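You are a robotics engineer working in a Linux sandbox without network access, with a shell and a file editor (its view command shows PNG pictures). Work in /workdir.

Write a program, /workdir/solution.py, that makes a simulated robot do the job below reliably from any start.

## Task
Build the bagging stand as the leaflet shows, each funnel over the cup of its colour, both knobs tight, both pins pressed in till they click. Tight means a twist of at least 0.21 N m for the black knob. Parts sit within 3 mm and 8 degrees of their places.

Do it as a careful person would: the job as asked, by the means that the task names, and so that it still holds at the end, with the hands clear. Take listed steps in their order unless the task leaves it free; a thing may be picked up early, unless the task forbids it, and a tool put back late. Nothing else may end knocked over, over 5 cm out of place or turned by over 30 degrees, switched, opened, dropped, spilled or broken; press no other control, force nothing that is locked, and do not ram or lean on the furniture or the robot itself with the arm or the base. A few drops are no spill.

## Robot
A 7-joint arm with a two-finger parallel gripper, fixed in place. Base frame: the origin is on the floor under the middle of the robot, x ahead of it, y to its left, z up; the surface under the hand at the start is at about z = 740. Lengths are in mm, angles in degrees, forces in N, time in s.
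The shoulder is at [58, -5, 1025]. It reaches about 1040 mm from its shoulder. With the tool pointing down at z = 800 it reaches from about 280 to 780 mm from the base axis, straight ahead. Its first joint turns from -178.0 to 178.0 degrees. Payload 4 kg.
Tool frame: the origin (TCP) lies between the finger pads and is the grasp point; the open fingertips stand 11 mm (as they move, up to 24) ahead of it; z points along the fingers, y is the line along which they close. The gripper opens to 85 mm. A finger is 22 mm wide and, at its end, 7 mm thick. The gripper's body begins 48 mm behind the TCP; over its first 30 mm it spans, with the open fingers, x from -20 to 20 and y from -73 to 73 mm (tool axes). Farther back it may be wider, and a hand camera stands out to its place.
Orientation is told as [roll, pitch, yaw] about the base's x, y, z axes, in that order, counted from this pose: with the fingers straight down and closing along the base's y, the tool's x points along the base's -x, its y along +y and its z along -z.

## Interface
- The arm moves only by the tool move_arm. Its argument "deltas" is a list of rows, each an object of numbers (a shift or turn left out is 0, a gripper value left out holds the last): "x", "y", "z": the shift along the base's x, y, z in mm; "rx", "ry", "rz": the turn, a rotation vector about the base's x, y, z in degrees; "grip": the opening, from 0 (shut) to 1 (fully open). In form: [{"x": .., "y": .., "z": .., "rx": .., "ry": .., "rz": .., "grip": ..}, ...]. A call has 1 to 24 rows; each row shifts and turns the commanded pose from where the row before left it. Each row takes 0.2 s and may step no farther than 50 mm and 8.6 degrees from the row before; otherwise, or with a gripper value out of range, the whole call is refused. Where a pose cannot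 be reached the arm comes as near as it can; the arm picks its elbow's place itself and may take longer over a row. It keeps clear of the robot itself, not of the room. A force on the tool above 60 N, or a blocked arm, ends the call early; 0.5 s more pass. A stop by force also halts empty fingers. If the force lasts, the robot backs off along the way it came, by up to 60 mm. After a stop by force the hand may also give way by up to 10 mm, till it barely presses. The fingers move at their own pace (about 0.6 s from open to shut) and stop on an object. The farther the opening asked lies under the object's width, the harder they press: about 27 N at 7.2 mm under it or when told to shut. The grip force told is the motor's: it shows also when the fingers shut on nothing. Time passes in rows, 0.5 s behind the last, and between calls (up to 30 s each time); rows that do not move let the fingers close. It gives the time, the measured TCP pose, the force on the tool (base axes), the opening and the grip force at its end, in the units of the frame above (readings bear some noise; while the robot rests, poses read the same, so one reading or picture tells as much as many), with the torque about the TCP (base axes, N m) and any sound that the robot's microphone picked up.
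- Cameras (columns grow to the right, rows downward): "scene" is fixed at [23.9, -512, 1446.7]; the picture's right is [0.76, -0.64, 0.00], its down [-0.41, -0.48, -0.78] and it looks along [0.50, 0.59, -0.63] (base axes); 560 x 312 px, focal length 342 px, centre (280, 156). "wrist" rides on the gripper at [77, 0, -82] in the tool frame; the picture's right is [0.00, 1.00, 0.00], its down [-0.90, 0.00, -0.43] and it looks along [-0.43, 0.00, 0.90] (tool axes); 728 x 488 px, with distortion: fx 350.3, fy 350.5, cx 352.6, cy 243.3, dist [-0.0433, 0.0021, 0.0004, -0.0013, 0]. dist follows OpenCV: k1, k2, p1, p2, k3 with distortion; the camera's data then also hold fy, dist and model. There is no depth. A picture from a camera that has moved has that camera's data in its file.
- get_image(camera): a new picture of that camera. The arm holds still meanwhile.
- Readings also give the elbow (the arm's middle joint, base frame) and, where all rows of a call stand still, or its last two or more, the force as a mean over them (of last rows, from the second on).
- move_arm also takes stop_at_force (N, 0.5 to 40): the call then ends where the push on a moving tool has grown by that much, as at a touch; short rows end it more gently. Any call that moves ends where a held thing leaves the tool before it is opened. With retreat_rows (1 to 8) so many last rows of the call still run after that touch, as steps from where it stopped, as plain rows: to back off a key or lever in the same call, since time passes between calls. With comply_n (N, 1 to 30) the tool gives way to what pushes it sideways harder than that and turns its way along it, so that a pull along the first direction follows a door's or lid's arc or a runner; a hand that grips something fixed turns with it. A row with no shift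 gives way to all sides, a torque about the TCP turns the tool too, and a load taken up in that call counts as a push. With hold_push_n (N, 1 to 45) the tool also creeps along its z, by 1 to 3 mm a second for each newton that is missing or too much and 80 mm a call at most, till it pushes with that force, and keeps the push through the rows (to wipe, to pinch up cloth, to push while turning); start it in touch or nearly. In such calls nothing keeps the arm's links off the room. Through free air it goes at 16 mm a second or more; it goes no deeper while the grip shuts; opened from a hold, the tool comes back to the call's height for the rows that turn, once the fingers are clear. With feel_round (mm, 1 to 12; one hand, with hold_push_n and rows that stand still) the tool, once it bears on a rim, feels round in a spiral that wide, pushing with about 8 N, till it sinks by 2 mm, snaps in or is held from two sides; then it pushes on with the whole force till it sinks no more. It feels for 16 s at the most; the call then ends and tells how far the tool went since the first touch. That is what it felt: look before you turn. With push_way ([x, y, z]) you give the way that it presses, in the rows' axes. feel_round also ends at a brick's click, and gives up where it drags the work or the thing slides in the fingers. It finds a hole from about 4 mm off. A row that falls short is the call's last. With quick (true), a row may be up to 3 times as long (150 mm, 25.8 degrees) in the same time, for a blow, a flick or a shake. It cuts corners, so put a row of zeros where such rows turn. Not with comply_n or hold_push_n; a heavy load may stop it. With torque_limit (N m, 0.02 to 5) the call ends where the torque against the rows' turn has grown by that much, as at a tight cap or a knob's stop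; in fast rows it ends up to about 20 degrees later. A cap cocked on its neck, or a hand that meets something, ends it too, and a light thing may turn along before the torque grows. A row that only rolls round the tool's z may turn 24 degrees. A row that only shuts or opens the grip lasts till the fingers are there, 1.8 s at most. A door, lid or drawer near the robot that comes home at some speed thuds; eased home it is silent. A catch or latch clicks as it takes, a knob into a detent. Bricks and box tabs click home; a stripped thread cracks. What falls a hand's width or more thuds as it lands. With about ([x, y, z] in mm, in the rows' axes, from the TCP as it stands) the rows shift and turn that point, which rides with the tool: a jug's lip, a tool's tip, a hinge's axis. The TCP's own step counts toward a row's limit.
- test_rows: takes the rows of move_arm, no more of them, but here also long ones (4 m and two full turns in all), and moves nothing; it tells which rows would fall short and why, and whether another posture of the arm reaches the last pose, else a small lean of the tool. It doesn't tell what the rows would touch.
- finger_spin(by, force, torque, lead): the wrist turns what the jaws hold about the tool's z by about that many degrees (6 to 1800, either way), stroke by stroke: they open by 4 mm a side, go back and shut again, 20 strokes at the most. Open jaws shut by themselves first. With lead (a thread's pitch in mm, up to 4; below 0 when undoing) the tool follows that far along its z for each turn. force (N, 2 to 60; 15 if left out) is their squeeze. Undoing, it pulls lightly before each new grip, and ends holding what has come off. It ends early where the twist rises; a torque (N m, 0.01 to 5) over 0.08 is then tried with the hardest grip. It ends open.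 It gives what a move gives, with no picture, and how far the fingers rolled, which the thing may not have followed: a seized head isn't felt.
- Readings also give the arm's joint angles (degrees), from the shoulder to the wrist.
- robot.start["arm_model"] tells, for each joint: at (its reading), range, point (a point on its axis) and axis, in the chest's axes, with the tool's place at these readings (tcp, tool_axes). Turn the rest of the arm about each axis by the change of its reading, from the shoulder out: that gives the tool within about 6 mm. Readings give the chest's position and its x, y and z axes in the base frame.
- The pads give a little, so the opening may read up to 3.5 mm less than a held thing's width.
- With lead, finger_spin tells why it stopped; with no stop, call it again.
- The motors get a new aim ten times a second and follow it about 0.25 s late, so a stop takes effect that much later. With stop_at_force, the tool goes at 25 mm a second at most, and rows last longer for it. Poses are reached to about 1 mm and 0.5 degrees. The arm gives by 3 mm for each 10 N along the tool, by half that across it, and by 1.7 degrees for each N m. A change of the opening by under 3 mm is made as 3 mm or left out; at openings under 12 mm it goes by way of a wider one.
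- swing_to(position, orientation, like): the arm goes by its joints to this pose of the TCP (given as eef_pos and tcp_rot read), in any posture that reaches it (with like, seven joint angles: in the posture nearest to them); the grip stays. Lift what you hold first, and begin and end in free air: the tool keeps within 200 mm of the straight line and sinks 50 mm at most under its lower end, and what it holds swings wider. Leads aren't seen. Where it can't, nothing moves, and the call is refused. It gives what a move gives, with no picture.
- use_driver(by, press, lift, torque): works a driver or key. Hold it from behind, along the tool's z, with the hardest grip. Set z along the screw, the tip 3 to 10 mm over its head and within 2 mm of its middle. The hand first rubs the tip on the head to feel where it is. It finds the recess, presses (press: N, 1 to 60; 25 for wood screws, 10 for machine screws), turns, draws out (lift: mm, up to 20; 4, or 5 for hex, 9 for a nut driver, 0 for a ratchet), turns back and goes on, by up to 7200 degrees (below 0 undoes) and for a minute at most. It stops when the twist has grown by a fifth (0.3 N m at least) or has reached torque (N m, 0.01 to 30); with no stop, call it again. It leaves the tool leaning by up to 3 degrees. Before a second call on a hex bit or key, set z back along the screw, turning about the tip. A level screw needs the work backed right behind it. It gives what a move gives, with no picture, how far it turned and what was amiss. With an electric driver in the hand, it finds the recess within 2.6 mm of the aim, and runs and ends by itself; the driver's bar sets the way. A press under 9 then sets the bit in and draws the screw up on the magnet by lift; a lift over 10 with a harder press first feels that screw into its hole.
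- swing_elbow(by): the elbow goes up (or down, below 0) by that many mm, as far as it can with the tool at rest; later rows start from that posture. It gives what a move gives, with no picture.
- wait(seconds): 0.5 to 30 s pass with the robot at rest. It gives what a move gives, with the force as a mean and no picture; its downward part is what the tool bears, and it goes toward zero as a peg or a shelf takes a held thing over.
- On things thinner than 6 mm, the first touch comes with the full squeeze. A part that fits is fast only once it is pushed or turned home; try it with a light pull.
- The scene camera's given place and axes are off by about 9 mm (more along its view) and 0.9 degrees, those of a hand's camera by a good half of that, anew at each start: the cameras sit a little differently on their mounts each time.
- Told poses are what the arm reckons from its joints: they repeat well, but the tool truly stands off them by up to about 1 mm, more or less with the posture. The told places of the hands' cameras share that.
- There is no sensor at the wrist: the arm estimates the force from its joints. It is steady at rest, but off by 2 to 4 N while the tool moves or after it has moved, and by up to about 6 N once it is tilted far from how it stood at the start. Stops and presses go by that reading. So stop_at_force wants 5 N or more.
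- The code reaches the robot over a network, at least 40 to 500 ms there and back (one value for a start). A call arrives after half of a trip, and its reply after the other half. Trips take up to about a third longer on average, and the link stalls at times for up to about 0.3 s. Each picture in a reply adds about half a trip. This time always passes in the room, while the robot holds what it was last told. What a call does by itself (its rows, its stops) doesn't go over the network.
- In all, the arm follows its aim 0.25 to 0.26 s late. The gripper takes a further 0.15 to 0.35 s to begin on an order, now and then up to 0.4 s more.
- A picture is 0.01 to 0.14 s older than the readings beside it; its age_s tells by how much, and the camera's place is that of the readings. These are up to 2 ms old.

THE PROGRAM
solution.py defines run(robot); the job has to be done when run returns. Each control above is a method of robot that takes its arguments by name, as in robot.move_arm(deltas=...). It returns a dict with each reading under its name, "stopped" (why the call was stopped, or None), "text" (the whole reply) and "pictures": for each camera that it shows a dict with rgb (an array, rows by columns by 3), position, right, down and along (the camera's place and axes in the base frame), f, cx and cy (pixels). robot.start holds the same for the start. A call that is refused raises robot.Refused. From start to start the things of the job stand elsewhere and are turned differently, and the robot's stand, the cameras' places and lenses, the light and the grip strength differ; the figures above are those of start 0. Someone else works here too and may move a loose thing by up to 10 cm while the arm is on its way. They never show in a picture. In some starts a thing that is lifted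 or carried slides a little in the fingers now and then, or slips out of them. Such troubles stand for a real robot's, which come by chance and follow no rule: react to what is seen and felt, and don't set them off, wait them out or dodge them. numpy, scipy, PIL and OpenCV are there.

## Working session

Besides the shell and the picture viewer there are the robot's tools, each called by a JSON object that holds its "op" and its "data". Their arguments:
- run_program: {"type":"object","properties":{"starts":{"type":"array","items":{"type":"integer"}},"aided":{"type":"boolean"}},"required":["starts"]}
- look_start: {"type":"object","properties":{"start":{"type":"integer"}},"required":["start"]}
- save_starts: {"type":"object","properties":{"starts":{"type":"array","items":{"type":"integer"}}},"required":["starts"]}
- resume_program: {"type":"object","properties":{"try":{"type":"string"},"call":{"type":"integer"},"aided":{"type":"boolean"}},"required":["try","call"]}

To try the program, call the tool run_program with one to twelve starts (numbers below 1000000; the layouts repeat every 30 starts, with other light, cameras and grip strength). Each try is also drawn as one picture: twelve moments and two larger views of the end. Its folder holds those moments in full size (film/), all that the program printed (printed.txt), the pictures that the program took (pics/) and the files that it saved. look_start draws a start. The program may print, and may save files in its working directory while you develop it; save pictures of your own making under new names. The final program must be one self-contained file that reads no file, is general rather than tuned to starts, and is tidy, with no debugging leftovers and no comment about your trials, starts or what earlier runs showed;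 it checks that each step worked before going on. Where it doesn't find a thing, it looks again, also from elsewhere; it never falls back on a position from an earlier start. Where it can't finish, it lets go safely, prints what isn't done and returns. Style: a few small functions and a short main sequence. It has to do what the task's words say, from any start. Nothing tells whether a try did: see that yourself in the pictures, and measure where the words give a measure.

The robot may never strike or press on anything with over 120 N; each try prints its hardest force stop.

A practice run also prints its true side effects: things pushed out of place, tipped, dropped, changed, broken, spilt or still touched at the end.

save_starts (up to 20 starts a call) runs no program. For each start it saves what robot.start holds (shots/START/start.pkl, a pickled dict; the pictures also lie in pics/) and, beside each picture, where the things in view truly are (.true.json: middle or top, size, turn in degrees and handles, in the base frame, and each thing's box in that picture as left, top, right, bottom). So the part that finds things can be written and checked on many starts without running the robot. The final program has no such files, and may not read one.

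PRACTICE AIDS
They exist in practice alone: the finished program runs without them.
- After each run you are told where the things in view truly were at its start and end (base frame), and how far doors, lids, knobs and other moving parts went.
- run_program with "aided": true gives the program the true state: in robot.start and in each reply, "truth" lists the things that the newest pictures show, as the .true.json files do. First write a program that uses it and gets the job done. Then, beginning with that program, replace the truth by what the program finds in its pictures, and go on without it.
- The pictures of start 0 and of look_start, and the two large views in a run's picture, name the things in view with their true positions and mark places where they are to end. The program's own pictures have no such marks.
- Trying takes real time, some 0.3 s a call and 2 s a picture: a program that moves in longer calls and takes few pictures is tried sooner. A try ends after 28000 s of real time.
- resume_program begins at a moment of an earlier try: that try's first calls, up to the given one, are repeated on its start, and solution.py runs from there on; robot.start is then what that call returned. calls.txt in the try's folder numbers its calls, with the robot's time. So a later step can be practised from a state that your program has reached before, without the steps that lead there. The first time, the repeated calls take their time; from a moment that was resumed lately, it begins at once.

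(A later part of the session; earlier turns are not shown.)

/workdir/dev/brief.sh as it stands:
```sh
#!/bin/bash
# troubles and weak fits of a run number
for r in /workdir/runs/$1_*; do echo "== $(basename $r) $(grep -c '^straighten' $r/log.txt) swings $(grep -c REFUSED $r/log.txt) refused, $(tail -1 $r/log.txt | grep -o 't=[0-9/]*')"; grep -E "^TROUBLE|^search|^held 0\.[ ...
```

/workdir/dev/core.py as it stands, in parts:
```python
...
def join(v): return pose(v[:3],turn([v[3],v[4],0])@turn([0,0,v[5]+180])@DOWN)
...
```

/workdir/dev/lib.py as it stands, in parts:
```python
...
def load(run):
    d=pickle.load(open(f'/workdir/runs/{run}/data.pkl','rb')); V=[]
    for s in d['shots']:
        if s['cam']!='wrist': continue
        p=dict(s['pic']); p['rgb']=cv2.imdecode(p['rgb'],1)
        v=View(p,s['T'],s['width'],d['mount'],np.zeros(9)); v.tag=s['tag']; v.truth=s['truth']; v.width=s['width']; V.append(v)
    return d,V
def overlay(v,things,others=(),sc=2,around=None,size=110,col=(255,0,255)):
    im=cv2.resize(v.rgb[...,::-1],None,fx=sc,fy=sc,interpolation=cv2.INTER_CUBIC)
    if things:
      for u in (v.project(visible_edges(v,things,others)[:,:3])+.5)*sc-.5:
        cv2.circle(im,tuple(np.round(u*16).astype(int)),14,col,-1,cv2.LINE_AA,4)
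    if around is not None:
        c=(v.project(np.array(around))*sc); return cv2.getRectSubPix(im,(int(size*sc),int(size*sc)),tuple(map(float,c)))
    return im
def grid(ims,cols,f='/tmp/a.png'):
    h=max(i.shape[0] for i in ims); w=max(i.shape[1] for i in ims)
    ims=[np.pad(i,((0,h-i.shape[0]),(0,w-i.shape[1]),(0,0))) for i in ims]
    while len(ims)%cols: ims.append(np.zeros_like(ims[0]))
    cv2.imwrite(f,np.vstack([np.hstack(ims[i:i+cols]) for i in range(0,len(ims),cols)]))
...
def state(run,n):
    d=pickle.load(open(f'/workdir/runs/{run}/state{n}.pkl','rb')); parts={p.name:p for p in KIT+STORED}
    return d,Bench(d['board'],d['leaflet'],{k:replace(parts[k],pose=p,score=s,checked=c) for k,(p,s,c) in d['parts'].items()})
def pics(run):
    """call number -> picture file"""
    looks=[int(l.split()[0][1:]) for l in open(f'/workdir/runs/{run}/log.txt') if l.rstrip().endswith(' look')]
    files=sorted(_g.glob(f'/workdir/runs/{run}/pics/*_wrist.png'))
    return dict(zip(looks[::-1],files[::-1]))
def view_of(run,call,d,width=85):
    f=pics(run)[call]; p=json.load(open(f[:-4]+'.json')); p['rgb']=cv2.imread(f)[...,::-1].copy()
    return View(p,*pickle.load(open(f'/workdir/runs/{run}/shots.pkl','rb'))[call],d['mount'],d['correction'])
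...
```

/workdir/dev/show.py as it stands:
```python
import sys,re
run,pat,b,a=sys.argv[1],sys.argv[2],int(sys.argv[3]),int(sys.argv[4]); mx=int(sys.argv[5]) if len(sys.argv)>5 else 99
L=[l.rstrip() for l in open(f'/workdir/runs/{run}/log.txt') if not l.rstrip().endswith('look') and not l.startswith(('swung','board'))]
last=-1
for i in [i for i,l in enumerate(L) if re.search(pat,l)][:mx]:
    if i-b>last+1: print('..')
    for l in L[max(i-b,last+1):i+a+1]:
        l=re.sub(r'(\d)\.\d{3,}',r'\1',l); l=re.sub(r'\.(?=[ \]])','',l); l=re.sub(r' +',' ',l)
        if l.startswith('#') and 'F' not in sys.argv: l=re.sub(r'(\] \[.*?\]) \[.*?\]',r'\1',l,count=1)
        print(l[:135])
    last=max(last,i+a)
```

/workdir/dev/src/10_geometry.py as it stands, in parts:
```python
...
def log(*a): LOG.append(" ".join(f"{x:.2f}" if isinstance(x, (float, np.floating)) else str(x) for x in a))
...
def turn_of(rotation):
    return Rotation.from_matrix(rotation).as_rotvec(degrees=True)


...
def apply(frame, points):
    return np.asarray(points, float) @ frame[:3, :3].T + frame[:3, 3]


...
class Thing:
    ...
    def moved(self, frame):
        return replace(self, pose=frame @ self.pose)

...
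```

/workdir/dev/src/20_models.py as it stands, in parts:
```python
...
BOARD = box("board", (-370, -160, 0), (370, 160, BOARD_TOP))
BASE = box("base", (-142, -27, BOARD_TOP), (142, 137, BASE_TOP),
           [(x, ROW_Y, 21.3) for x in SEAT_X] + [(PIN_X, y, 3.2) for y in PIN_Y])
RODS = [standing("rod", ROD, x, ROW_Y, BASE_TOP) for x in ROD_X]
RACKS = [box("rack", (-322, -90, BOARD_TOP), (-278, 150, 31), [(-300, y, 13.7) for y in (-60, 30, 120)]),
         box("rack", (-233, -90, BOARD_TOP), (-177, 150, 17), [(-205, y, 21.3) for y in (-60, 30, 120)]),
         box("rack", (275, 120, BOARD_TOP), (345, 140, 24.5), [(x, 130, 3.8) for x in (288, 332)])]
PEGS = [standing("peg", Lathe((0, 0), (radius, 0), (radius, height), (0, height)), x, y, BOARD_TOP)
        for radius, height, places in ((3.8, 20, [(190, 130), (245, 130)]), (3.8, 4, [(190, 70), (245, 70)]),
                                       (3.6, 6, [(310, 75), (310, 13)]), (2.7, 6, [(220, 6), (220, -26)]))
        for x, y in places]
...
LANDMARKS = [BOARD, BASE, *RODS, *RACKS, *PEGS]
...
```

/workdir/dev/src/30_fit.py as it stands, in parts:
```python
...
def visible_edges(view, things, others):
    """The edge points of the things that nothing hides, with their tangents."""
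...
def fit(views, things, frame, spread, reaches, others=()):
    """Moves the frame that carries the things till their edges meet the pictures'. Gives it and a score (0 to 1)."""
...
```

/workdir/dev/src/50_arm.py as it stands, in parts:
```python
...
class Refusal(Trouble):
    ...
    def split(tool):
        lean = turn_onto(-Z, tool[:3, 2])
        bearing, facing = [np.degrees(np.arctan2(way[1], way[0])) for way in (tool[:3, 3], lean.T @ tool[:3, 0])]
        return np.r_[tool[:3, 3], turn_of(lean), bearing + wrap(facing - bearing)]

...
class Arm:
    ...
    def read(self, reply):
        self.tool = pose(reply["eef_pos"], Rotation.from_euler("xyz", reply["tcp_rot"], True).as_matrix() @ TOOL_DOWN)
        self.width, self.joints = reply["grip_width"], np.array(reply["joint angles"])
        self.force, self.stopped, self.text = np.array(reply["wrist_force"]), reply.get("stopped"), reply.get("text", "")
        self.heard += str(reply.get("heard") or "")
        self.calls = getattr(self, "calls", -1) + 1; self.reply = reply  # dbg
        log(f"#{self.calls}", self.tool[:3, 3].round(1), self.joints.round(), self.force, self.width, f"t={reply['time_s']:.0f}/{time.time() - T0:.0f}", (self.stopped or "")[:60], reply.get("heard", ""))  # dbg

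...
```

{"op": "run_program", "data": {"starts": [206,207,208,209], "aided": true}}

```text
start 206: the program ran to its end; ended at 796 s after 412 calls; force stops 0; side effects: none; picture: runs/037_start206/film.png
truly, at the start (base frame, mm): funnel bridge middle [233.0, 346.0, 765.0], turned -45.0 degrees; blue catch cup middle [8.0, 489.0, 775.0], turned -138.0 degrees; blue stand funnel middle [177.0, 714.0, 781.0], turned -45.0 degrees; yellow catch cup middle [267.0, 740.0, 766.0], turned -44.0 degrees; yellow stand funnel middle [183.0, 576.0, 781.0], turned 82.0 degrees; red catch cup middle [125.0, 340.0, 770.0], turned 21.0 degrees; red stand funnel middle [88.0, 782.0, 761.0], turned -12.0 degrees; spacer tube middle [613.0, 377.0, 775.0], turned -79.0 degrees; spacer tube middle [565.0, 258.0, 784.0], turned 36.0 degrees; thick washer middle [674.0, 250.0, 751.0], turned -135.0 degrees; bag pad middle [410.0, 156.0, 762.0], turned -45.0 degrees; brass keeper bar middle [602.0, 199.0, 755.0], turned -13.0 degrees; black knob middle [716.0, 328.0, 749.0], turned 2.0 degrees; black knob middle [437.0, 257.0, 759.0], turned -172.0 degrees; bag pin middle [600.0, 305.0, 777.0], turned -45.0 degrees; bag pin middle [631.0, 274.0, 777.0], turned -45.0 degrees
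truly, at the end (base frame, mm): funnel bridge middle [373.0, 487.0, 839.0], turned -45.0 degrees; blue catch cup middle [322.0, 538.0, 779.0], turned -131.0 degrees; blue stand funnel middle [322.0, 538.0, 853.0], turned -40.0 degrees; yellow catch cup middle [373.0, 487.0, 779.0], turned -40.0 degrees; yellow stand funnel middle [373.0, 487.0, 853.0], turned 119.0 degrees; red catch cup middle [424.0, 436.0, 779.0], turned 37.0 degrees; red stand funnel middle [425.0, 435.0, 853.0], turned 35.0 degrees; spacer tube middle [285.0, 575.0, 800.0], turned -30.0 degrees; thick washer middle [286.0, 575.0, 847.0], turned 76.0 degrees; spacer tube middle [461.0, 399.0, 800.0], turned 59.0 degrees; bag pad middle [312.0, 427.0, 770.0], turned -45.0 degrees; brass keeper bar middle [270.0, 468.0, 782.0], turned -45.0 degrees; black knob middle [285.0, 574.0, 867.0], turned -42.0 degrees; black knob middle [461.0, 399.0, 867.0], turned -8.0 degrees; bag pin middle [281.0, 479.0, 779.0], turned -15.0 degrees; bag pin middle [258.0, 457.0, 779.0], turned -15.0 degrees
the right knob is not where it was; trying again
the near pin is not in the fingers; trying again
The stand is built.

start 207: the program ran to its end; ended at 647 s after 359 calls; force stops 0; side effects: none; picture: runs/037_start207/film.png
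truly, at the start (base frame, mm): funnel bridge middle [375.0, 276.0, 765.0], turned -45.0 degrees; blue catch cup middle [195.0, 393.0, 775.0], turned -155.0 degrees; blue stand funnel middle [385.0, 709.0, 761.0], turned -105.0 degrees; yellow catch cup middle [385.0, 576.0, 777.0], turned -45.0 degrees; yellow stand funnel middle [135.0, 482.0, 779.0], turned -28.0 degrees; red catch cup middle [299.0, 241.0, 771.0], turned -109.0 degrees; red stand funnel middle [255.0, 580.0, 781.0], turned -45.0 degrees; spacer tube middle [722.0, 218.0, 784.0], turned 130.0 degrees; thick washer middle [684.0, 239.0, 753.0], turned -2.0 degrees; spacer tube middle [711.0, 265.0, 784.0], turned -45.0 degrees; thick washer middle [733.0, 156.0, 753.0], turned -83.0 degrees; bag pad middle [551.0, 85.0, 762.0], turned -45.0 degrees; brass keeper bar middle [683.0, 53.0, 754.0], turned 65.0 degrees; black knob middle [822.0, 303.0, 749.0], turned -47.0 degrees; black knob middle [590.0, 251.0, 758.0], turned -134.0 degrees; bag pin middle [741.0, 235.0, 777.0], turned -45.0 degrees
truly, at the end (base frame, mm): funnel bridge middle [515.0, 416.0, 839.0], turned -45.0 degrees; blue catch cup middle [463.0, 467.0, 779.0], turned -119.0 degrees; blue stand funnel middle [464.0, 466.0, 853.0], turned 155.0 degrees; yellow catch cup middle [515.0, 416.0, 779.0], turned -68.0 degrees; yellow stand funnel middle [515.0, 415.0, 853.0], turned -111.0 degrees; red catch cup middle [565.0, 365.0, 779.0], turned -63.0 degrees; red stand funnel middle [566.0, 364.0, 853.0], turned -122.0 degrees; spacer tube middle [603.0, 328.0, 800.0], turned 135.0 degrees; thick washer middle [427.0, 504.0, 847.0], turned 44.0 degrees; thick washer middle [603.0, 328.0, 847.0], turned -133.0 degrees;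 bag pad middle [453.0, 356.0, 770.0], turned -45.0 degrees; brass keeper bar middle [412.0, 398.0, 782.0], turned 135.0 degrees; black knob middle [427.0, 503.0, 867.0], turned -107.0 degrees; black knob middle [602.0, 328.0, 867.0], turned -143.0 degrees; bag pin middle [423.0, 409.0, 779.0], turned -13.0 degrees; bag pin middle [400.0, 387.0, 780.0], turned -14.0 degrees
The stand is built.

start 208: the program ran to its end; ended at 1162 s after 534 calls; force stops 0; side effects: none; picture: runs/037_start208/film.png
truly, at the start (base frame, mm): funnel bridge middle [360.0, 80.0, 765.0], turned -90.0 degrees; blue catch cup middle [437.0, 449.0, 775.0], turned 55.0 degrees; blue stand funnel middle [613.0, 417.0, 780.0], turned 139.0 degrees; yellow catch cup middle [580.0, 285.0, 777.0], turned -90.0 degrees; yellow stand funnel middle [343.0, 364.0, 779.0], turned 47.0 degrees; red catch cup middle [330.0, 496.0, 760.0], turned 12.0 degrees; red stand funnel middle [510.0, 434.0, 779.0], turned 170.0 degrees; spacer tube middle [655.0, 33.0, 749.0], turned -89.0 degrees; thick washer middle [633.0, -181.0, 744.0], turned 123.0 degrees; spacer tube middle [553.0, -126.0, 784.0], turned -28.0 degrees; thick washer middle [683.0, -180.0, 744.0], turned 96.0 degrees; bag pad middle [350.0, -180.0, 762.0], turned -90.0 degrees; brass keeper bar middle [483.0, -277.0, 755.0], turned 25.0 degrees; black knob middle [540.0, -264.0, 758.0], turned -134.0 degrees; black knob middle [442.0, -184.0, 758.0], turned -4.0 degrees; bag pin middle [590.0, -208.0, 777.0], turned -90.0 degrees
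truly, at the end (base frame, mm): funnel bridge middle [557.0, 80.0, 839.0], turned -89.0 degrees; blue catch cup middle [556.0, 152.0, 779.0], turned 86.0 degrees; blue stand funnel middle [557.0, 152.0, 853.0], turned 126.0 degrees; yellow catch cup middle [557.0, 80.0, 779.0], turned -107.0 degrees; yellow stand funnel middle [558.0, 81.0, 853.0], turned 33.0 degrees; red catch cup middle [558.0, 8.0, 779.0], turned 105.0 degrees; red stand funnel middle [557.0, 9.0, 853.0], turned 174.0 degrees; spacer tube middle [558.0, -43.0, 800.0], turned -142.0 degrees; spacer tube middle [555.0, 204.0, 800.0], turned -63.0 degrees; thick washer middle [556.0, 204.0, 847.0], turned 121.0 degrees; bag pad middle [471.0, 81.0, 770.0], turned -90.0 degrees; brass keeper bar middle [472.0, 140.0, 782.0], turned 90.0 degrees; black knob middle [558.0, -44.0, 867.0], turned 160.0 degrees; black knob middle [555.0, 204.0, 867.0], turned -53.0 degrees; bag pin middle [487.0, 140.0, 779.0], turned -60.0 degrees; bag pin middle [455.0, 140.0, 779.0], turned -13.0 degrees
the left tube did not go in; trying again
the left tube met something where it was to be set down; trying again
the left tube is not where it was; trying again
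the left tube is not home; trying again
The stand is built.

start 209: the program ran to its end; ended at 582 s after 345 calls; force stops 0; side effects: none; picture: runs/037_start209/film.png
truly, at the start (base frame, mm): funnel bridge middle [233.0, 346.0, 765.0], turned -45.0 degrees; blue catch cup middle [180.0, 583.0, 777.0], turned -45.0 degrees; blue stand funnel middle [177.0, 714.0, 781.0], turned -45.0 degrees; yellow catch cup middle [234.0, 776.0, 766.0], turned -128.0 degrees; yellow stand funnel middle [-4.0, 511.0, 779.0], turned 99.0 degrees; red catch cup middle [78.0, 742.0, 770.0], turned -163.0 degrees; red stand funnel middle [113.0, 651.0, 781.0], turned -45.0 degrees; spacer tube middle [472.0, 489.0, 775.0], turned -55.0 degrees; thick washer middle [517.0, 438.0, 750.0], turned 133.0 degrees; spacer tube middle [576.0, 275.0, 784.0], turned -49.0 degrees; thick washer middle [555.0, 340.0, 753.0], turned 133.0 degrees; bag pad middle [410.0, 156.0, 762.0], turned -45.0 degrees; brass keeper bar middle [480.0, 237.0, 755.0], turned 170.0 degrees; black knob middle [654.0, 310.0, 750.0], turned -79.0 degrees; black knob middle [598.0, 173.0, 750.0], turned -100.0 degrees; bag pin middle [600.0, 305.0, 777.0], turned -45.0 degrees
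truly, at the end (base frame, mm): funnel bridge middle [373.0, 486.0, 839.0], turned -45.0 degrees; blue catch cup middle [322.0, 537.0, 779.0], turned -21.0 degrees; blue stand funnel middle [323.0, 537.0, 853.0], turned -33.0 degrees; yellow catch cup middle [373.0, 487.0, 779.0], turned -128.0 degrees; yellow stand funnel middle [374.0, 486.0, 853.0], turned 99.0 degrees; red catch cup middle [424.0, 436.0, 779.0], turned 74.0 degrees; red stand funnel middle [425.0, 435.0, 853.0], turned -38.0 degrees; thick washer middle [286.0, 574.0, 847.0], turned -34.0 degrees; spacer tube middle [461.0, 399.0, 800.0], turned -33.0 degrees; bag pad middle [312.0, 426.0, 770.0], turned -45.0 degrees; brass keeper bar middle [271.0, 468.0, 782.0], turned 135.0 degrees; black knob middle [461.0, 399.0, 867.0], turned -158.0 degrees; black knob middle [285.0, 574.0, 867.0], turned -170.0 degrees; bag pin middle [281.0, 479.0, 779.0], turned -16.0 degrees; bag pin middle [259.0, 457.0, 779.0], turned 15.0 degrees; bagging stand work board middle [304.0, 417.0, 755.0], turned -45.0 degrees
The stand is built.
```

```bash
cd /workdir; bash dev/brief.sh 037; sed -n '/=== state3/,/=== state4/p' runs/037_start208/log.txt | grep -v -E 'look$|^swung' | sed -E 's/ +/ /g; s/^(#[0-9]+ \[[^]]*\]) \[[^]]*\]/\1/; s/t=[0-9/]*//; s/stopped in row ([0-9]+):.*by as much/stop\1/' | awk '!/^#/ || /stop|thud|[a-z]{4} *$/' | cut -c1-130
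```

```text
== 037_start206 6 swings 2 refused, t=796/1290
confirm right knob 0.13 [-0.21 1.58 -0.0] 0.49 | truth [33.8 57. -1.5] tilt 0
TROUBLE the right knob is not where it was 
search right knob 3 0.68 [187.2 43.35 21.4]
TROUBLE the near pin is not in the fingers 
search near pin 3 0.65 [332.16 130.7 39.3 ]
== 037_start207 1 swings 0 refused, t=646/1207
== 037_start208 3 swings 0 refused, t=1162/2045
TROUBLE the left tube did not go in 
TROUBLE the left tube met something where it was to be set down 
confirm left tube 0.17 [-1.22 1.42 0.0] 0.03 | truth [ -0.5 25.7 -26.5] tilt 90
TROUBLE the left tube is not where it was 
search left tube 3 0.73 [251.98 38.05 17.5]
TROUBLE the left tube is not home 
search left tube 3 0.45 [-124.01 93.88 62.0]
inspected 0.37 [-124.74 93.57 63.1] 0.62 | truth [ 0.6 -0.7 -3.1] tilt 0
== 037_start209 0 swings 0 refused, t=582/1171
=== state3 at call 132 time 283.30 real 357
inspected 0.50 [204.84 93.04 44.69] 0.20 | truth [ 0.5 -0.2 -0.1] tilt 0
plan left tube True 1.72 34 leans 0.00 0.00
confirm left tube 0.69 [ 0.05 0.53 -0.07] 0.25 | truth [ 0.5 -0.7 0.5] tilt 0
held 0.52 [-0.77 -0.13 0.11] [-0.01 0.37 0. ] | truth [ 1.9 1.1 -24.5] tilt 0
board 0.72 [-0.78 -0.07 0.92] [ 0. -0. 0.21]
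#148 [557.7 203.9 886.4] [-1.3 0. -2.9] 17.10  stop20 
lowered to 53.79
felt {} 34.69 None
#150 [557.3 204. 856.3] [-3.8 0.3 1.2] 17.10  stop6 a 
lowered to 23.69
felt {} 23.69 None
#152 [556.5 202.7 856.6] [-2.2 1.2 -1.8] 17.10  stopped in row 5: it sank and bears again, or is held from t 
felt {'feel_round': 3} 23.99 [-1.0, -1.3, 0.2]
held 0.52 [-0.85 0.08 0.4 ] [-0.01 1.32 -0. ] | truth [ 2.5 1.1 -24. ] tilt 1
board 0.71 [ 0. -0.47 0.28] [-0. -0. -0.06]
held 0.52 [-0.33 0. 1.01] [-0.01 2.07 -0. ] | truth [ 1.4 1.1 -22.9] tilt 3
board 0.72 [-0.35 0.75 -0.46] [ 0. 0. -0.05]
#158 [561.8 205.6 928.5] [-2.5 -0.1 -0.1] 17.10  stop10 
lowered to 94.88
felt {} 93.68 None
#160 [558.7 204.2 856.5] [-0.7 1. 2.5] 17.10  stopped in row 5: it sank and bears again, or is held from t 
felt {'feel_round': 3} 22.88 [-2.8, -1.4, -70.8]
#161 [558.8 204.6 856.5] [-1.7 -0.7 1.1] 17.10  stop4 a 
lowered to 22.88
felt {} 22.88 None
#163 [557.1 204. 856.1] [-1.2 0.2 -1.4] 17.10  stopped in row 5: it sank and bears again, or is held from t 
felt {'feel_round': 3} 22.48 [-1.7, -0.7, -0.1]
held 0.57 [ 1.01 -0.03 0.59] [-0.05 1.62 0.03] | truth [ 3.2 1. -22.2] tilt 0
board 0.69 [ 0.57 -0.51 0.41] [ 0. -0. 0.03]
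held 0.54 [-0.15 -0.03 0.67] [-0.04 2.12 0.03] | truth [ 1.4 0.2 -21.9] tilt 3
board 0.73 [-0.29 0.04 -0.17] [ 0. -0. -0.]
#170 [562.9 205.3 928. ] [-1.2 -1. 1.4] 17.10  stop10 
lowered to 93.15
felt {} 92.65 None
#172 [559.8 204.9 856.1] [-2.8 -0.8 0.2] 17.10  stopped in row 5: it sank and bears again, or is held from t 
felt {'feel_round': 3} 21.25 [-3.2, -0.7, -71.3]
#173 [560.1 204.5 856.1] [-2.3 -0.4 -0.9] 17.10  stop4 a 
lowered to 21.25
felt {} 21.15 None
felt {'feel_round': 3} 21.15 [-2.2, -0.6, -0.1]
TROUBLE the left tube did not go in 
held 0.64 [-16.19 -0.38 -6.8 ] [ -0.81 -52.28 -1.26] | truth [ 18.5 6.5 -30.7] tilt 3
set down at 16.23
TROUBLE the left tube met something where it was to be set down 
straighten [-17. 11. -34. 138. -35. -8. 37.] [-50. 53. -14. 64. -22. 94. 132.] 8 0 45.00
held 0.67 [1.67 0.14 6.41] [-0.07 9.75 -0.63] | truth [-0.9 30.7 -0.2] tilt 53
#190 [ 501.3 -206. 822.7] [-1.8 -0.3 -1.2] 17.10  stop14 
set down at -2.24
plan left tube True 2.22 34 leans 0.00 0.00
confirm left tube 0.17 [-1.22 1.42 0.01] 0.03 | truth [ -0.5 25.7 -26.5] tilt 90
TROUBLE the left tube is not where it was 
search left tube 3 0.73 [251.98 38.05 17.52]
inspected 0.69 [251.63 37.74 16.86] 89.82 | truth [ 0.6 -0.5 0.8] tilt 90
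plan left tube False 6.40 34 leans 45.00 45.00
confirm left tube 0.84 [ 0.26 -1.29 -0.09] 0.77 | truth [ 0.4 0.8 -0.2] tilt 90
held 0.72 [-1.05 0.46 2.62] [-0.06 1.59 0.53] | truth [ 2. 2.1 -0.1] tilt 1
set down at -3.14
plan left tube True 2.44 34 leans 12.00 12.00
confirm left tube 0.73 [ 0.59 1.47 -0.11] 0.24 | truth [ 0.8 -0.5 -0.3] tilt 0
held 0.70 [-1.12 0.04 1.5 ] [-0.04 1.03 0.07] | truth [2. 0.5 1.6] tilt 0
board 0.60 [ 0.46 -0.73 -0.42] [ 0. -0. -0.05]
#231 [559.8 204.7 930.6] [-1.3 -0.6 1. ] 17.50  stop10 
lowered to 97.49
felt {} 97.49 None
felt {'feel_round': 3} 11.79 [-6.0, -0.5, -85.6]
lowered to -0.81
board 0.61 [-0.07 0.31 0.4 ] [ 0. -0. 0.]
seated? left tube 0.77 [-3.43 0.25 -0.14] 0.22 | truth [-2.6 0.4 -0.3] tilt 0
board 0.57 [-0.3 0.27 -0.38] [ 0. -0. 0.02]
seated? left tube 0.61 [-3.18 -0.1 -0.06] 0.31 | truth [-2.8 0. 0. ] tilt 0
TROUBLE the left tube is not home 
search left tube 3 0.45 [-124.01 93.88 62.07]
inspected 0.37 [-124.74 93.57 63.17] 0.62 | truth [ 0.6 -0.7 -3.1] tilt 0
plan left tube True 3.57 34 leans 0.62 0.01
confirm left tube 0.67 [-0.56 0.17 -0.05] 0.47 | truth [ 1.2 -0.9 -3.1] tilt 0
held 0.63 [-1.93 -0.25 1.63] [0.05 0.27 0. ] | truth [ 0.4 0.4 -1.4] tilt 1
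board 0.63 [-0.21 -0.11 0.6 ] [ 0. -0. -0.08]
#268 [556.1 204. 893.8] [-3.3 -2.3 -2.4] 17.50  stop23 
lowered to 47.22
felt {} 30.02 None
lowered to 1.02
board 0.65 [0.31 0.24 0.15] [ 0. -0. 0.05]
seated? left tube 0.67 [-2.68 -0.29 -0.05] 0.30 | truth [-3. 0.2 -0.7] tilt 0
=== state4 at call 273 time 624.30 real 981
```

```bash
cd /workdir; python dev/show.py 037_start208 '^plan left tube' 0 12 1 F | cut -c1-120; cat > dev/t26.py <<'EOF'
exec(open('/workdir/dev/lib.py').read())
run='037_start208'; d,b=state(run,4); d3,b3=state(run,3); d9,b9=state(run,9)
print('later board',(inv(b.board)@b9.board)[:3,3],turn_of((inv(b.board)@b9.board)[:3,:3]))
for c in [c for c in pics(run) if 228<c<245 or 264<c<290][::-1]:
    v=view_of(run,c,d); out=[]
    for reaches in ((7,5,3,2,2),(16,12,9,7,5,3,2,2)):
        B,s=fit([v],LANDMARKS,b.board,(3,3,.3,.002,.002,.3),reaches,list(b.parts.values())); D=inv(b.board)@B
        out.append(f"{s:.2f} {D[:3,3].round(1)} {turn_of(D[:3,:3])[2]:.2f}")
    D=inv(b.board)@b9.board;B,s=fit([v],LANDMARKS,b9.board,(3,3,.3,.002,.002,.3),(3,2,2),list(b.parts.values()))
    print(c,*out,round(s,2),sep=' | ')
v=view_of(run,146,d); cv2.imwrite('/tmp/a.png',v.rgb[...,::-1])
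EOF
python dev/t26.py
```

```text
..
plan left tube True 1.72 34 leans 0.00 0.00
#139 [ 553.7 -125.8 861.3] [ -2 39 21 89 -16 56 13] [-1.7 -0.9 -0.5] 34.30 t=298/371
confirm left tube 0.69 [ 0.05 0.53 -0.07] 0.25 | truth [ 0.5 -0.7 0.5] tilt 0
#141 [ 552.9 -125.8 856 ] [ -2 39 21 90 -16 55 13] [-0.6 -1.2 0 ] 34.30 t=300/373
#142 [ 553 -125.2 815.2] [ -2 43 20 92 -17 49 14] [-2.7 0.9 2.3] 34.30 t=303/375
#143 [ 553.2 -125.2 815.7] [ -2 42 20 92 -17 49 14] [-2.7 1 2.6] 17.50 t=304/377
#144 [ 553.7 -125.6 841.6] [ -2 40 20 90 -16 53 13] [-0.4 -0.4 -1 ] 17.80 t=306/380
#145 [557.5 203 939.8] [28 36 12 76 -8 69 -2] [-1.7 -0.1 -1.5] 17.10 t=310/385
held 0.52 [-0.77 -0.13 0.11] [-0.01 0.37 0 ] | truth [ 1.9 1.1 -24.5] tilt 0
#147 [558.2 204.4 939.9] [29 36 12 75 -7 70 -2] [-1.2 -0.6 -2 ] 17.10 t=311/390
#148 [557.7 203.9 886.4] [29 40 12 80 -9 62 -1] [-1.3 0 -2.9] 17.10 t=316/403 stopped in row 20: the force on the tool c
lowered to 53.79
#149 [557.4 204.1 867.3] [29 41 12 81 -9 60 -1] [-5.5 -0.7 2.2] 17.10 t=318/408
later board [-0.12 -0.47 -0.71] [ 0.   -0.   -0.01]
237 | 0.61 [ 0.2 -0.4 -0.3] 0.01 | 0.61 [ 0.2 -0.4 -0.3] 0.01 | 0.61
239 | 0.60 [-0.2 -0.3 -0.1] 0.11 | 0.60 [-0.2 -0.3 -0.1] 0.11 | 0.6
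241 | 0.60 [-0.  -0.2 -0.3] -0.00 | 0.60 [-0.  -0.2 -0.3] -0.00 | 0.6
243 | 0.63 [ 0.3 -1.6 -0.6] -0.35 | 0.63 [ 0.3 -1.6 -0.6] -0.35 | 0.63
265 | 0.63 [-0.2 -0.2 -0. ] -0.06 | 0.63 [-0.2 -0.2 -0. ] -0.06 | 0.63
273 | 0.65 [-0. -0.  0.] -0.00 | 0.65 [-0. -0.  0.] -0.00 | 0.65
275 | 0.75 [-0.2 -1.6  0. ] 0.29 | 0.75 [-0.2 -1.7  0. ] 0.31 | 0.73
277 | 0.73 [-0.2 -0.3 -0.3] 0.03 | 0.73 [ 0.5 -1.5 -0.3] 0.29 | 0.73
279 | 0.62 [-0.8 -0.2 -0.5] 0.03 | 0.62 [-0.8 -0.2 -0.5] 0.03 | 0.62
281 | 0.69 [-0.6 -0.7  0.6] 0.37 | 0.69 [-0.6 -0.7  0.6] 0.37 | 0.65
288 | 0.57 [ 0.  -1.6 -0.8] 0.35 | 0.57 [ 0.  -1.6 -0.8] 0.35 | 0.59
```

```bash
cd /workdir; cat > dev/t26.py <<'EOF'
exec(open('/workdir/dev/lib.py').read())
run='037_start208'; d,b=state(run,4)
for n in (0,3,4,9,16): B=state(run,n)[1].board; print(n,B[:3,3],turn_of(B[:3,:3]))
ims=[]
for c in (241,279):
    v=view_of(run,c,d)
    B,s=fit([v],LANDMARKS,b.board,(3,3,.3,.002,.002,.3),(7,5,3,2,2),list(b.parts.values()))
    ims.append(overlay(v,[t.moved(B) for t in LANDMARKS],list(b.parts.values()),sc=1.5))
    for things in ([BASE,*RODS],[BOARD,*RACKS,*PEGS]):
        B2,s=fit([v],things,B,(3,3,.3,.002,.002,.6),(9,7,5,3,2,2),list(b.parts.values())); print(c,round(s,2),B2[:3,3],turn_of(B2[:3,:3]))
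grid(ims,1)
EOF
python dev/t26.py; python - <<'EOF'
import json
for t in json.load(open('/workdir/shots/28/pics/000_scene.true.json'))['things']:
    if 'base' in t['name'] or 'board' in t['name']: print(t)
EOF
```

```text
0 [459.62  80.07 741.12] [  0.     0.   -90.05]
3 [460.07  79.32 739.39] [ -0.    -0.   -90.18]
4 [459.79  79.97 740.72] [ -0.01  -0.01 -90.1 ]
9 [459.32  80.09 740.01] [ -0.01  -0.01 -90.11]
16 [459.65  78.34 739.36] [ -0.01  -0.01 -89.53]
241 0.84 [458.32  79.2  740.26] [ -0.01  -0.01 -89.47]
241 0.68 [460.    79.91 740.46] [ -0.01  -0.01 -90.05]
279 0.72 [458.2   80.07 739.95] [ -0.01  -0.01 -89.52]
279 0.7 [459.59  80.53 740.06] [ -0.01  -0.01 -90.09]
```

View /tmp/a.png

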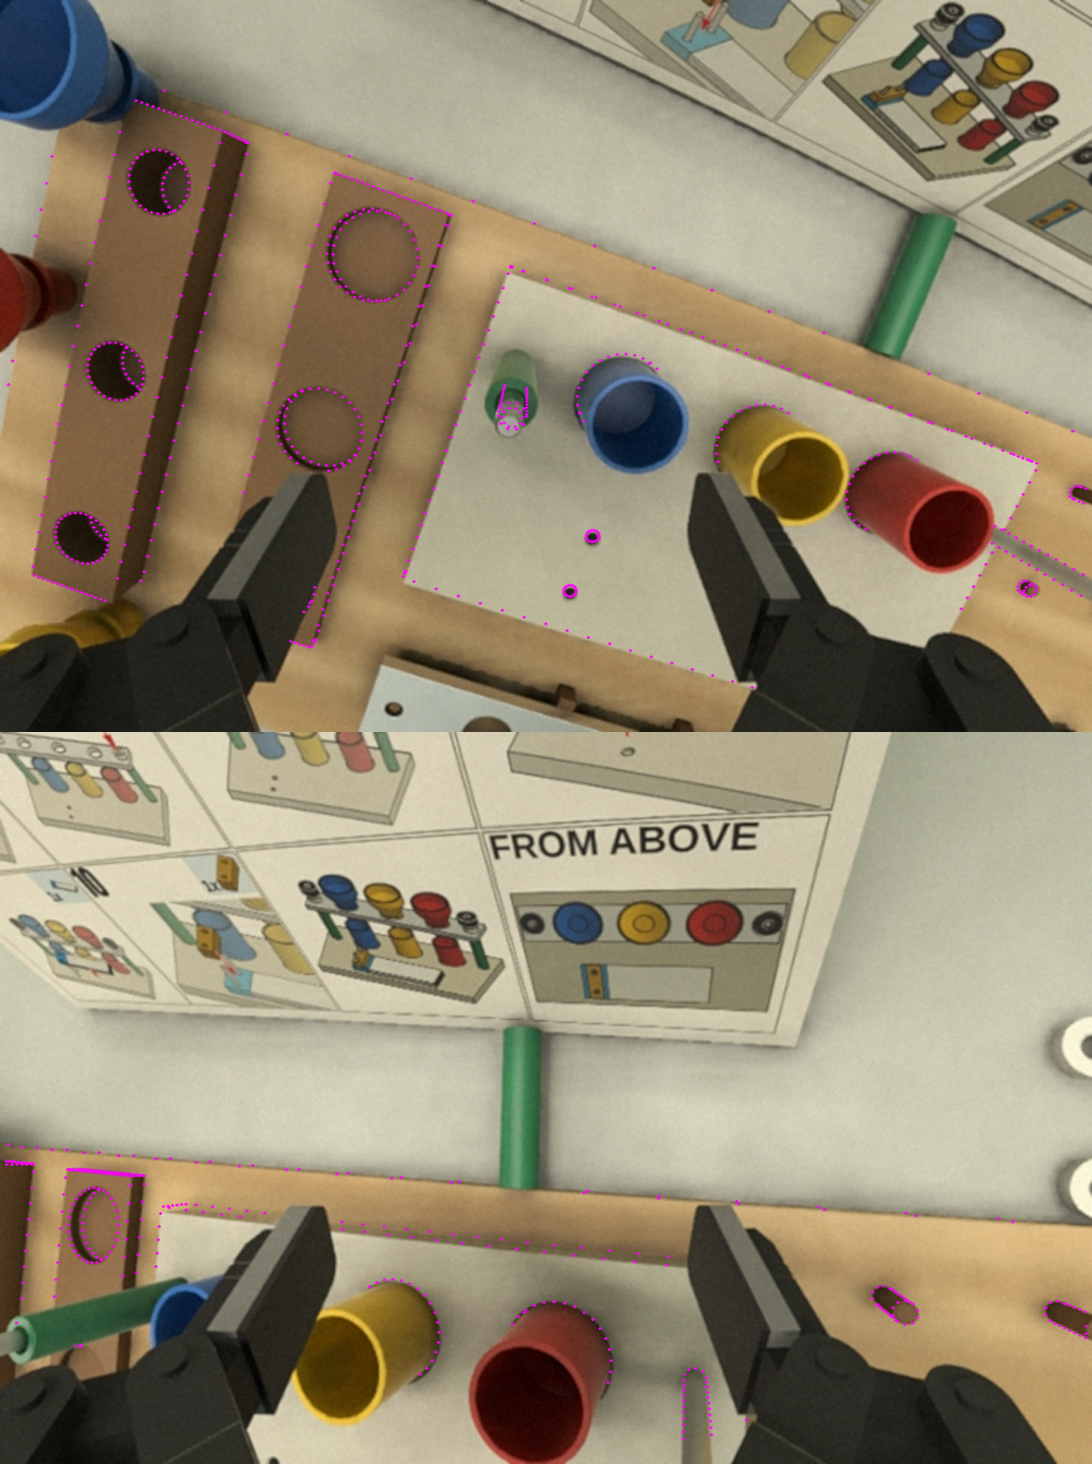

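```bash
cd /workdir; cat > dev/t27.py <<'EOF'
exec(open('/workdir/dev/lib.py').read())
import sys
STAND=[BASE,*RODS]
for run in sys.argv[1:]:
    L=open(f'runs/{run}/log.txt').read().split('\n'); n=-1; rows=[]
    for i,l in enumerate(L):
        if l.startswith('=== state'):
            n=int(l.split()[1][5:]); d,b=state(run,n)
            if n<16: b2=state(run,n+1)[1]
        if l.startswith('board') and n>=0 and '[' in l:
            k=max(j for j in range(i) if L[j].endswith(' look')); c=int(L[k].split()[0][1:]); v=view_of(run,c,d)
            others=list((b if L[i-1].startswith('held') else b2).parts.values())
            B,s=fit([v],LANDMARKS,b.board,(3,3,.3,.002,.002,.3),(7,5,3,2,2),others)
            s0=fit([v],STAND,B,[.002]*6,(2,),others)[1]
            B2,s2=fit([v],STAND,B,(1,1,.002,.002,.002,.3),(7,5,3,2,2),others)
            D=inv(B)@B2; P=np.array([(-124,97,100),(124,97,100),(-60,10,25.)]); e=norm(apply(D,P)-P,axis=1).max()
            rows.append((n,len(visible_edges(v,[t.moved(B) for t in STAND],others)),s0,s2,e))
    r=np.array(rows); print(run,len(r),'edges',np.percentile(r[:,1],(0,50)),'s0',np.percentile(r[:,2],(0,10,50)),'shift',np.percentile(r[:,4],(50,90,100)))
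    print('   gain>.06:',' '.join(f"[{int(a)} n{int(m)} {s0:.2f}>{s2:.2f} {e:.1f}]" for a,m,s0,s2,e in rows if s2-s0>.06),flush=True)
EOF
export OMP_NUM_THREADS=1 OPENBLAS_NUM_THREADS=1
(python dev/t27.py 037_start208 037_start207 029_start154 029_start166 > /tmp/o1 2>&1 & python dev/t27.py 036_start205 035_start197 029_start170 034_start161 >/tmp/o2 2>&1; wait); cat /tmp/o1 /tmp/o2
```

```text
037_start208 47 edges [ 26. 175.] s0 [0.31 0.44 0.56] shift [1.4  2.42 2.66]
   gain>.06: [3 n377 0.52>0.78 2.5] [3 n338 0.56>0.80 2.7] [3 n155 0.34>0.72 2.3] [3 n351 0.54>0.76 2.5] [3 n314 0.61>0.79 2.4] [4 n275 0.59>0.69 1.5] [4 n279 0.56>0.68 1.8] [4 n253 0.62>0.75 1.3] [6 n184 0.50>0.62 2.1] [6 n187 0.48>0.67 2.2] [6 n191 0.51>0.77 2.5] [7 n172 0.56>0.63 1.1] [7 n176 0.57>0.72 1.4] [8 n181 0.46>0.62 2.3] [9 n173 0.44>0.50 1.0] [9 n175 0.45>0.52 1.0] [10 n130 0.36>0.67 2.4] [10 n135 0.46>0.84 2.4] [11 n136 0.46>0.54 0.7] [11 n154 0.56>0.64 1.2] [13 n53 0.44>0.65 2.0] [13 n26 0.62>0.87 2.2] [13 n64 0.50>0.81 1.8] [14 n86 0.31>0.56 2.3] [14 n91 0.37>0.62 2.2] [16 n55 0.56>0.77 1.8] [16 n54 0.57>0.83 2.1] [16 n56 0.57>0.80 2.0]
037_start207 34 edges [ 37.  152.5] s0 [0.32 0.48 0.67] shift [0.17 0.48 0.8 ]
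   gain>.06: [5 n127 0.32>0.40 0.8] [14 n104 0.55>0.69 0.5]
029_start154 41 edges [ 54. 148.] s0 [0.41 0.52 0.61] shift [0.21 0.49 1.31]
   gain>.06: [9 n57 0.56>0.71 1.3] [10 n84 0.52>0.59 0.5] [10 n86 0.73>0.84 0.5] [13 n63 0.64>0.77 0.5] [16 n66 0.59>0.66 0.5]
029_start166 40 edges [ 55.  158.5] s0 [0.32 0.53 0.63] shift [0.24 0.58 1.13]
   gain>.06: [8 n153 0.65>0.76 0.8] [9 n56 0.66>0.74 0.5] [13 n60 0.61>0.73 0.7] [13 n61 0.63>0.85 1.1]
036_start205 34 edges [ 43.  137.5] s0 [0.43 0.49 0.67] shift [0.3  0.55 0.67]
   gain>.06: [10 n78 0.50>0.57 0.6] [10 n84 0.82>0.89 0.5] [13 n52 0.73>0.79 0.6] [13 n52 0.72>0.81 0.5] [16 n43 0.74>0.81 0.5] [16 n49 0.75>0.82 0.5]
035_start197 34 edges [ 49. 166.] s0 [0.43 0.47 0.69] shift [0.26 0.65 0.89]
   gain>.06: [9 n172 0.56>0.63 0.7] [12 n167 0.44>0.50 0.9] [12 n171 0.68>0.75 0.6] [14 n90 0.58>0.69 0.8] [14 n86 0.57>0.64 0.7] [16 n57 0.82>0.88 0.4]
029_start170 41 edges [ 48. 138.] s0 [0.22 0.46 0.6 ] shift [0.28 1.22 1.38]
   gain>.06: [8 n138 0.51>0.78 1.2] [9 n89 0.49>0.71 1.1] [9 n48 0.70>0.85 0.9] [10 n71 0.22>0.62 1.4] [10 n76 0.27>0.66 1.3] [10 n82 0.39>0.86 1.3] [11 n149 0.68>0.77 0.6] [11 n146 0.66>0.85 0.8] [12 n119 0.58>0.69 1.0] [13 n52 0.46>0.70 0.9] [13 n58 0.54>0.70 0.9] [14 n88 0.53>0.73 1.3] [14 n74 0.49>0.74 1.2] [14 n87 0.54>0.68 0.8] [16 n54 0.55>0.81 0.7] [16 n57 0.46>0.72 0.8]
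034_start161 34 edges [ 56.  163.5] s0 [0.44 0.54 0.65] shift [0.24 0.54 0.94]
   gain>.06: [16 n96 0.59>0.70 0.5] [16 n119 0.57>0.68 0.5] [16 n120 0.61>0.71 0.5]
```

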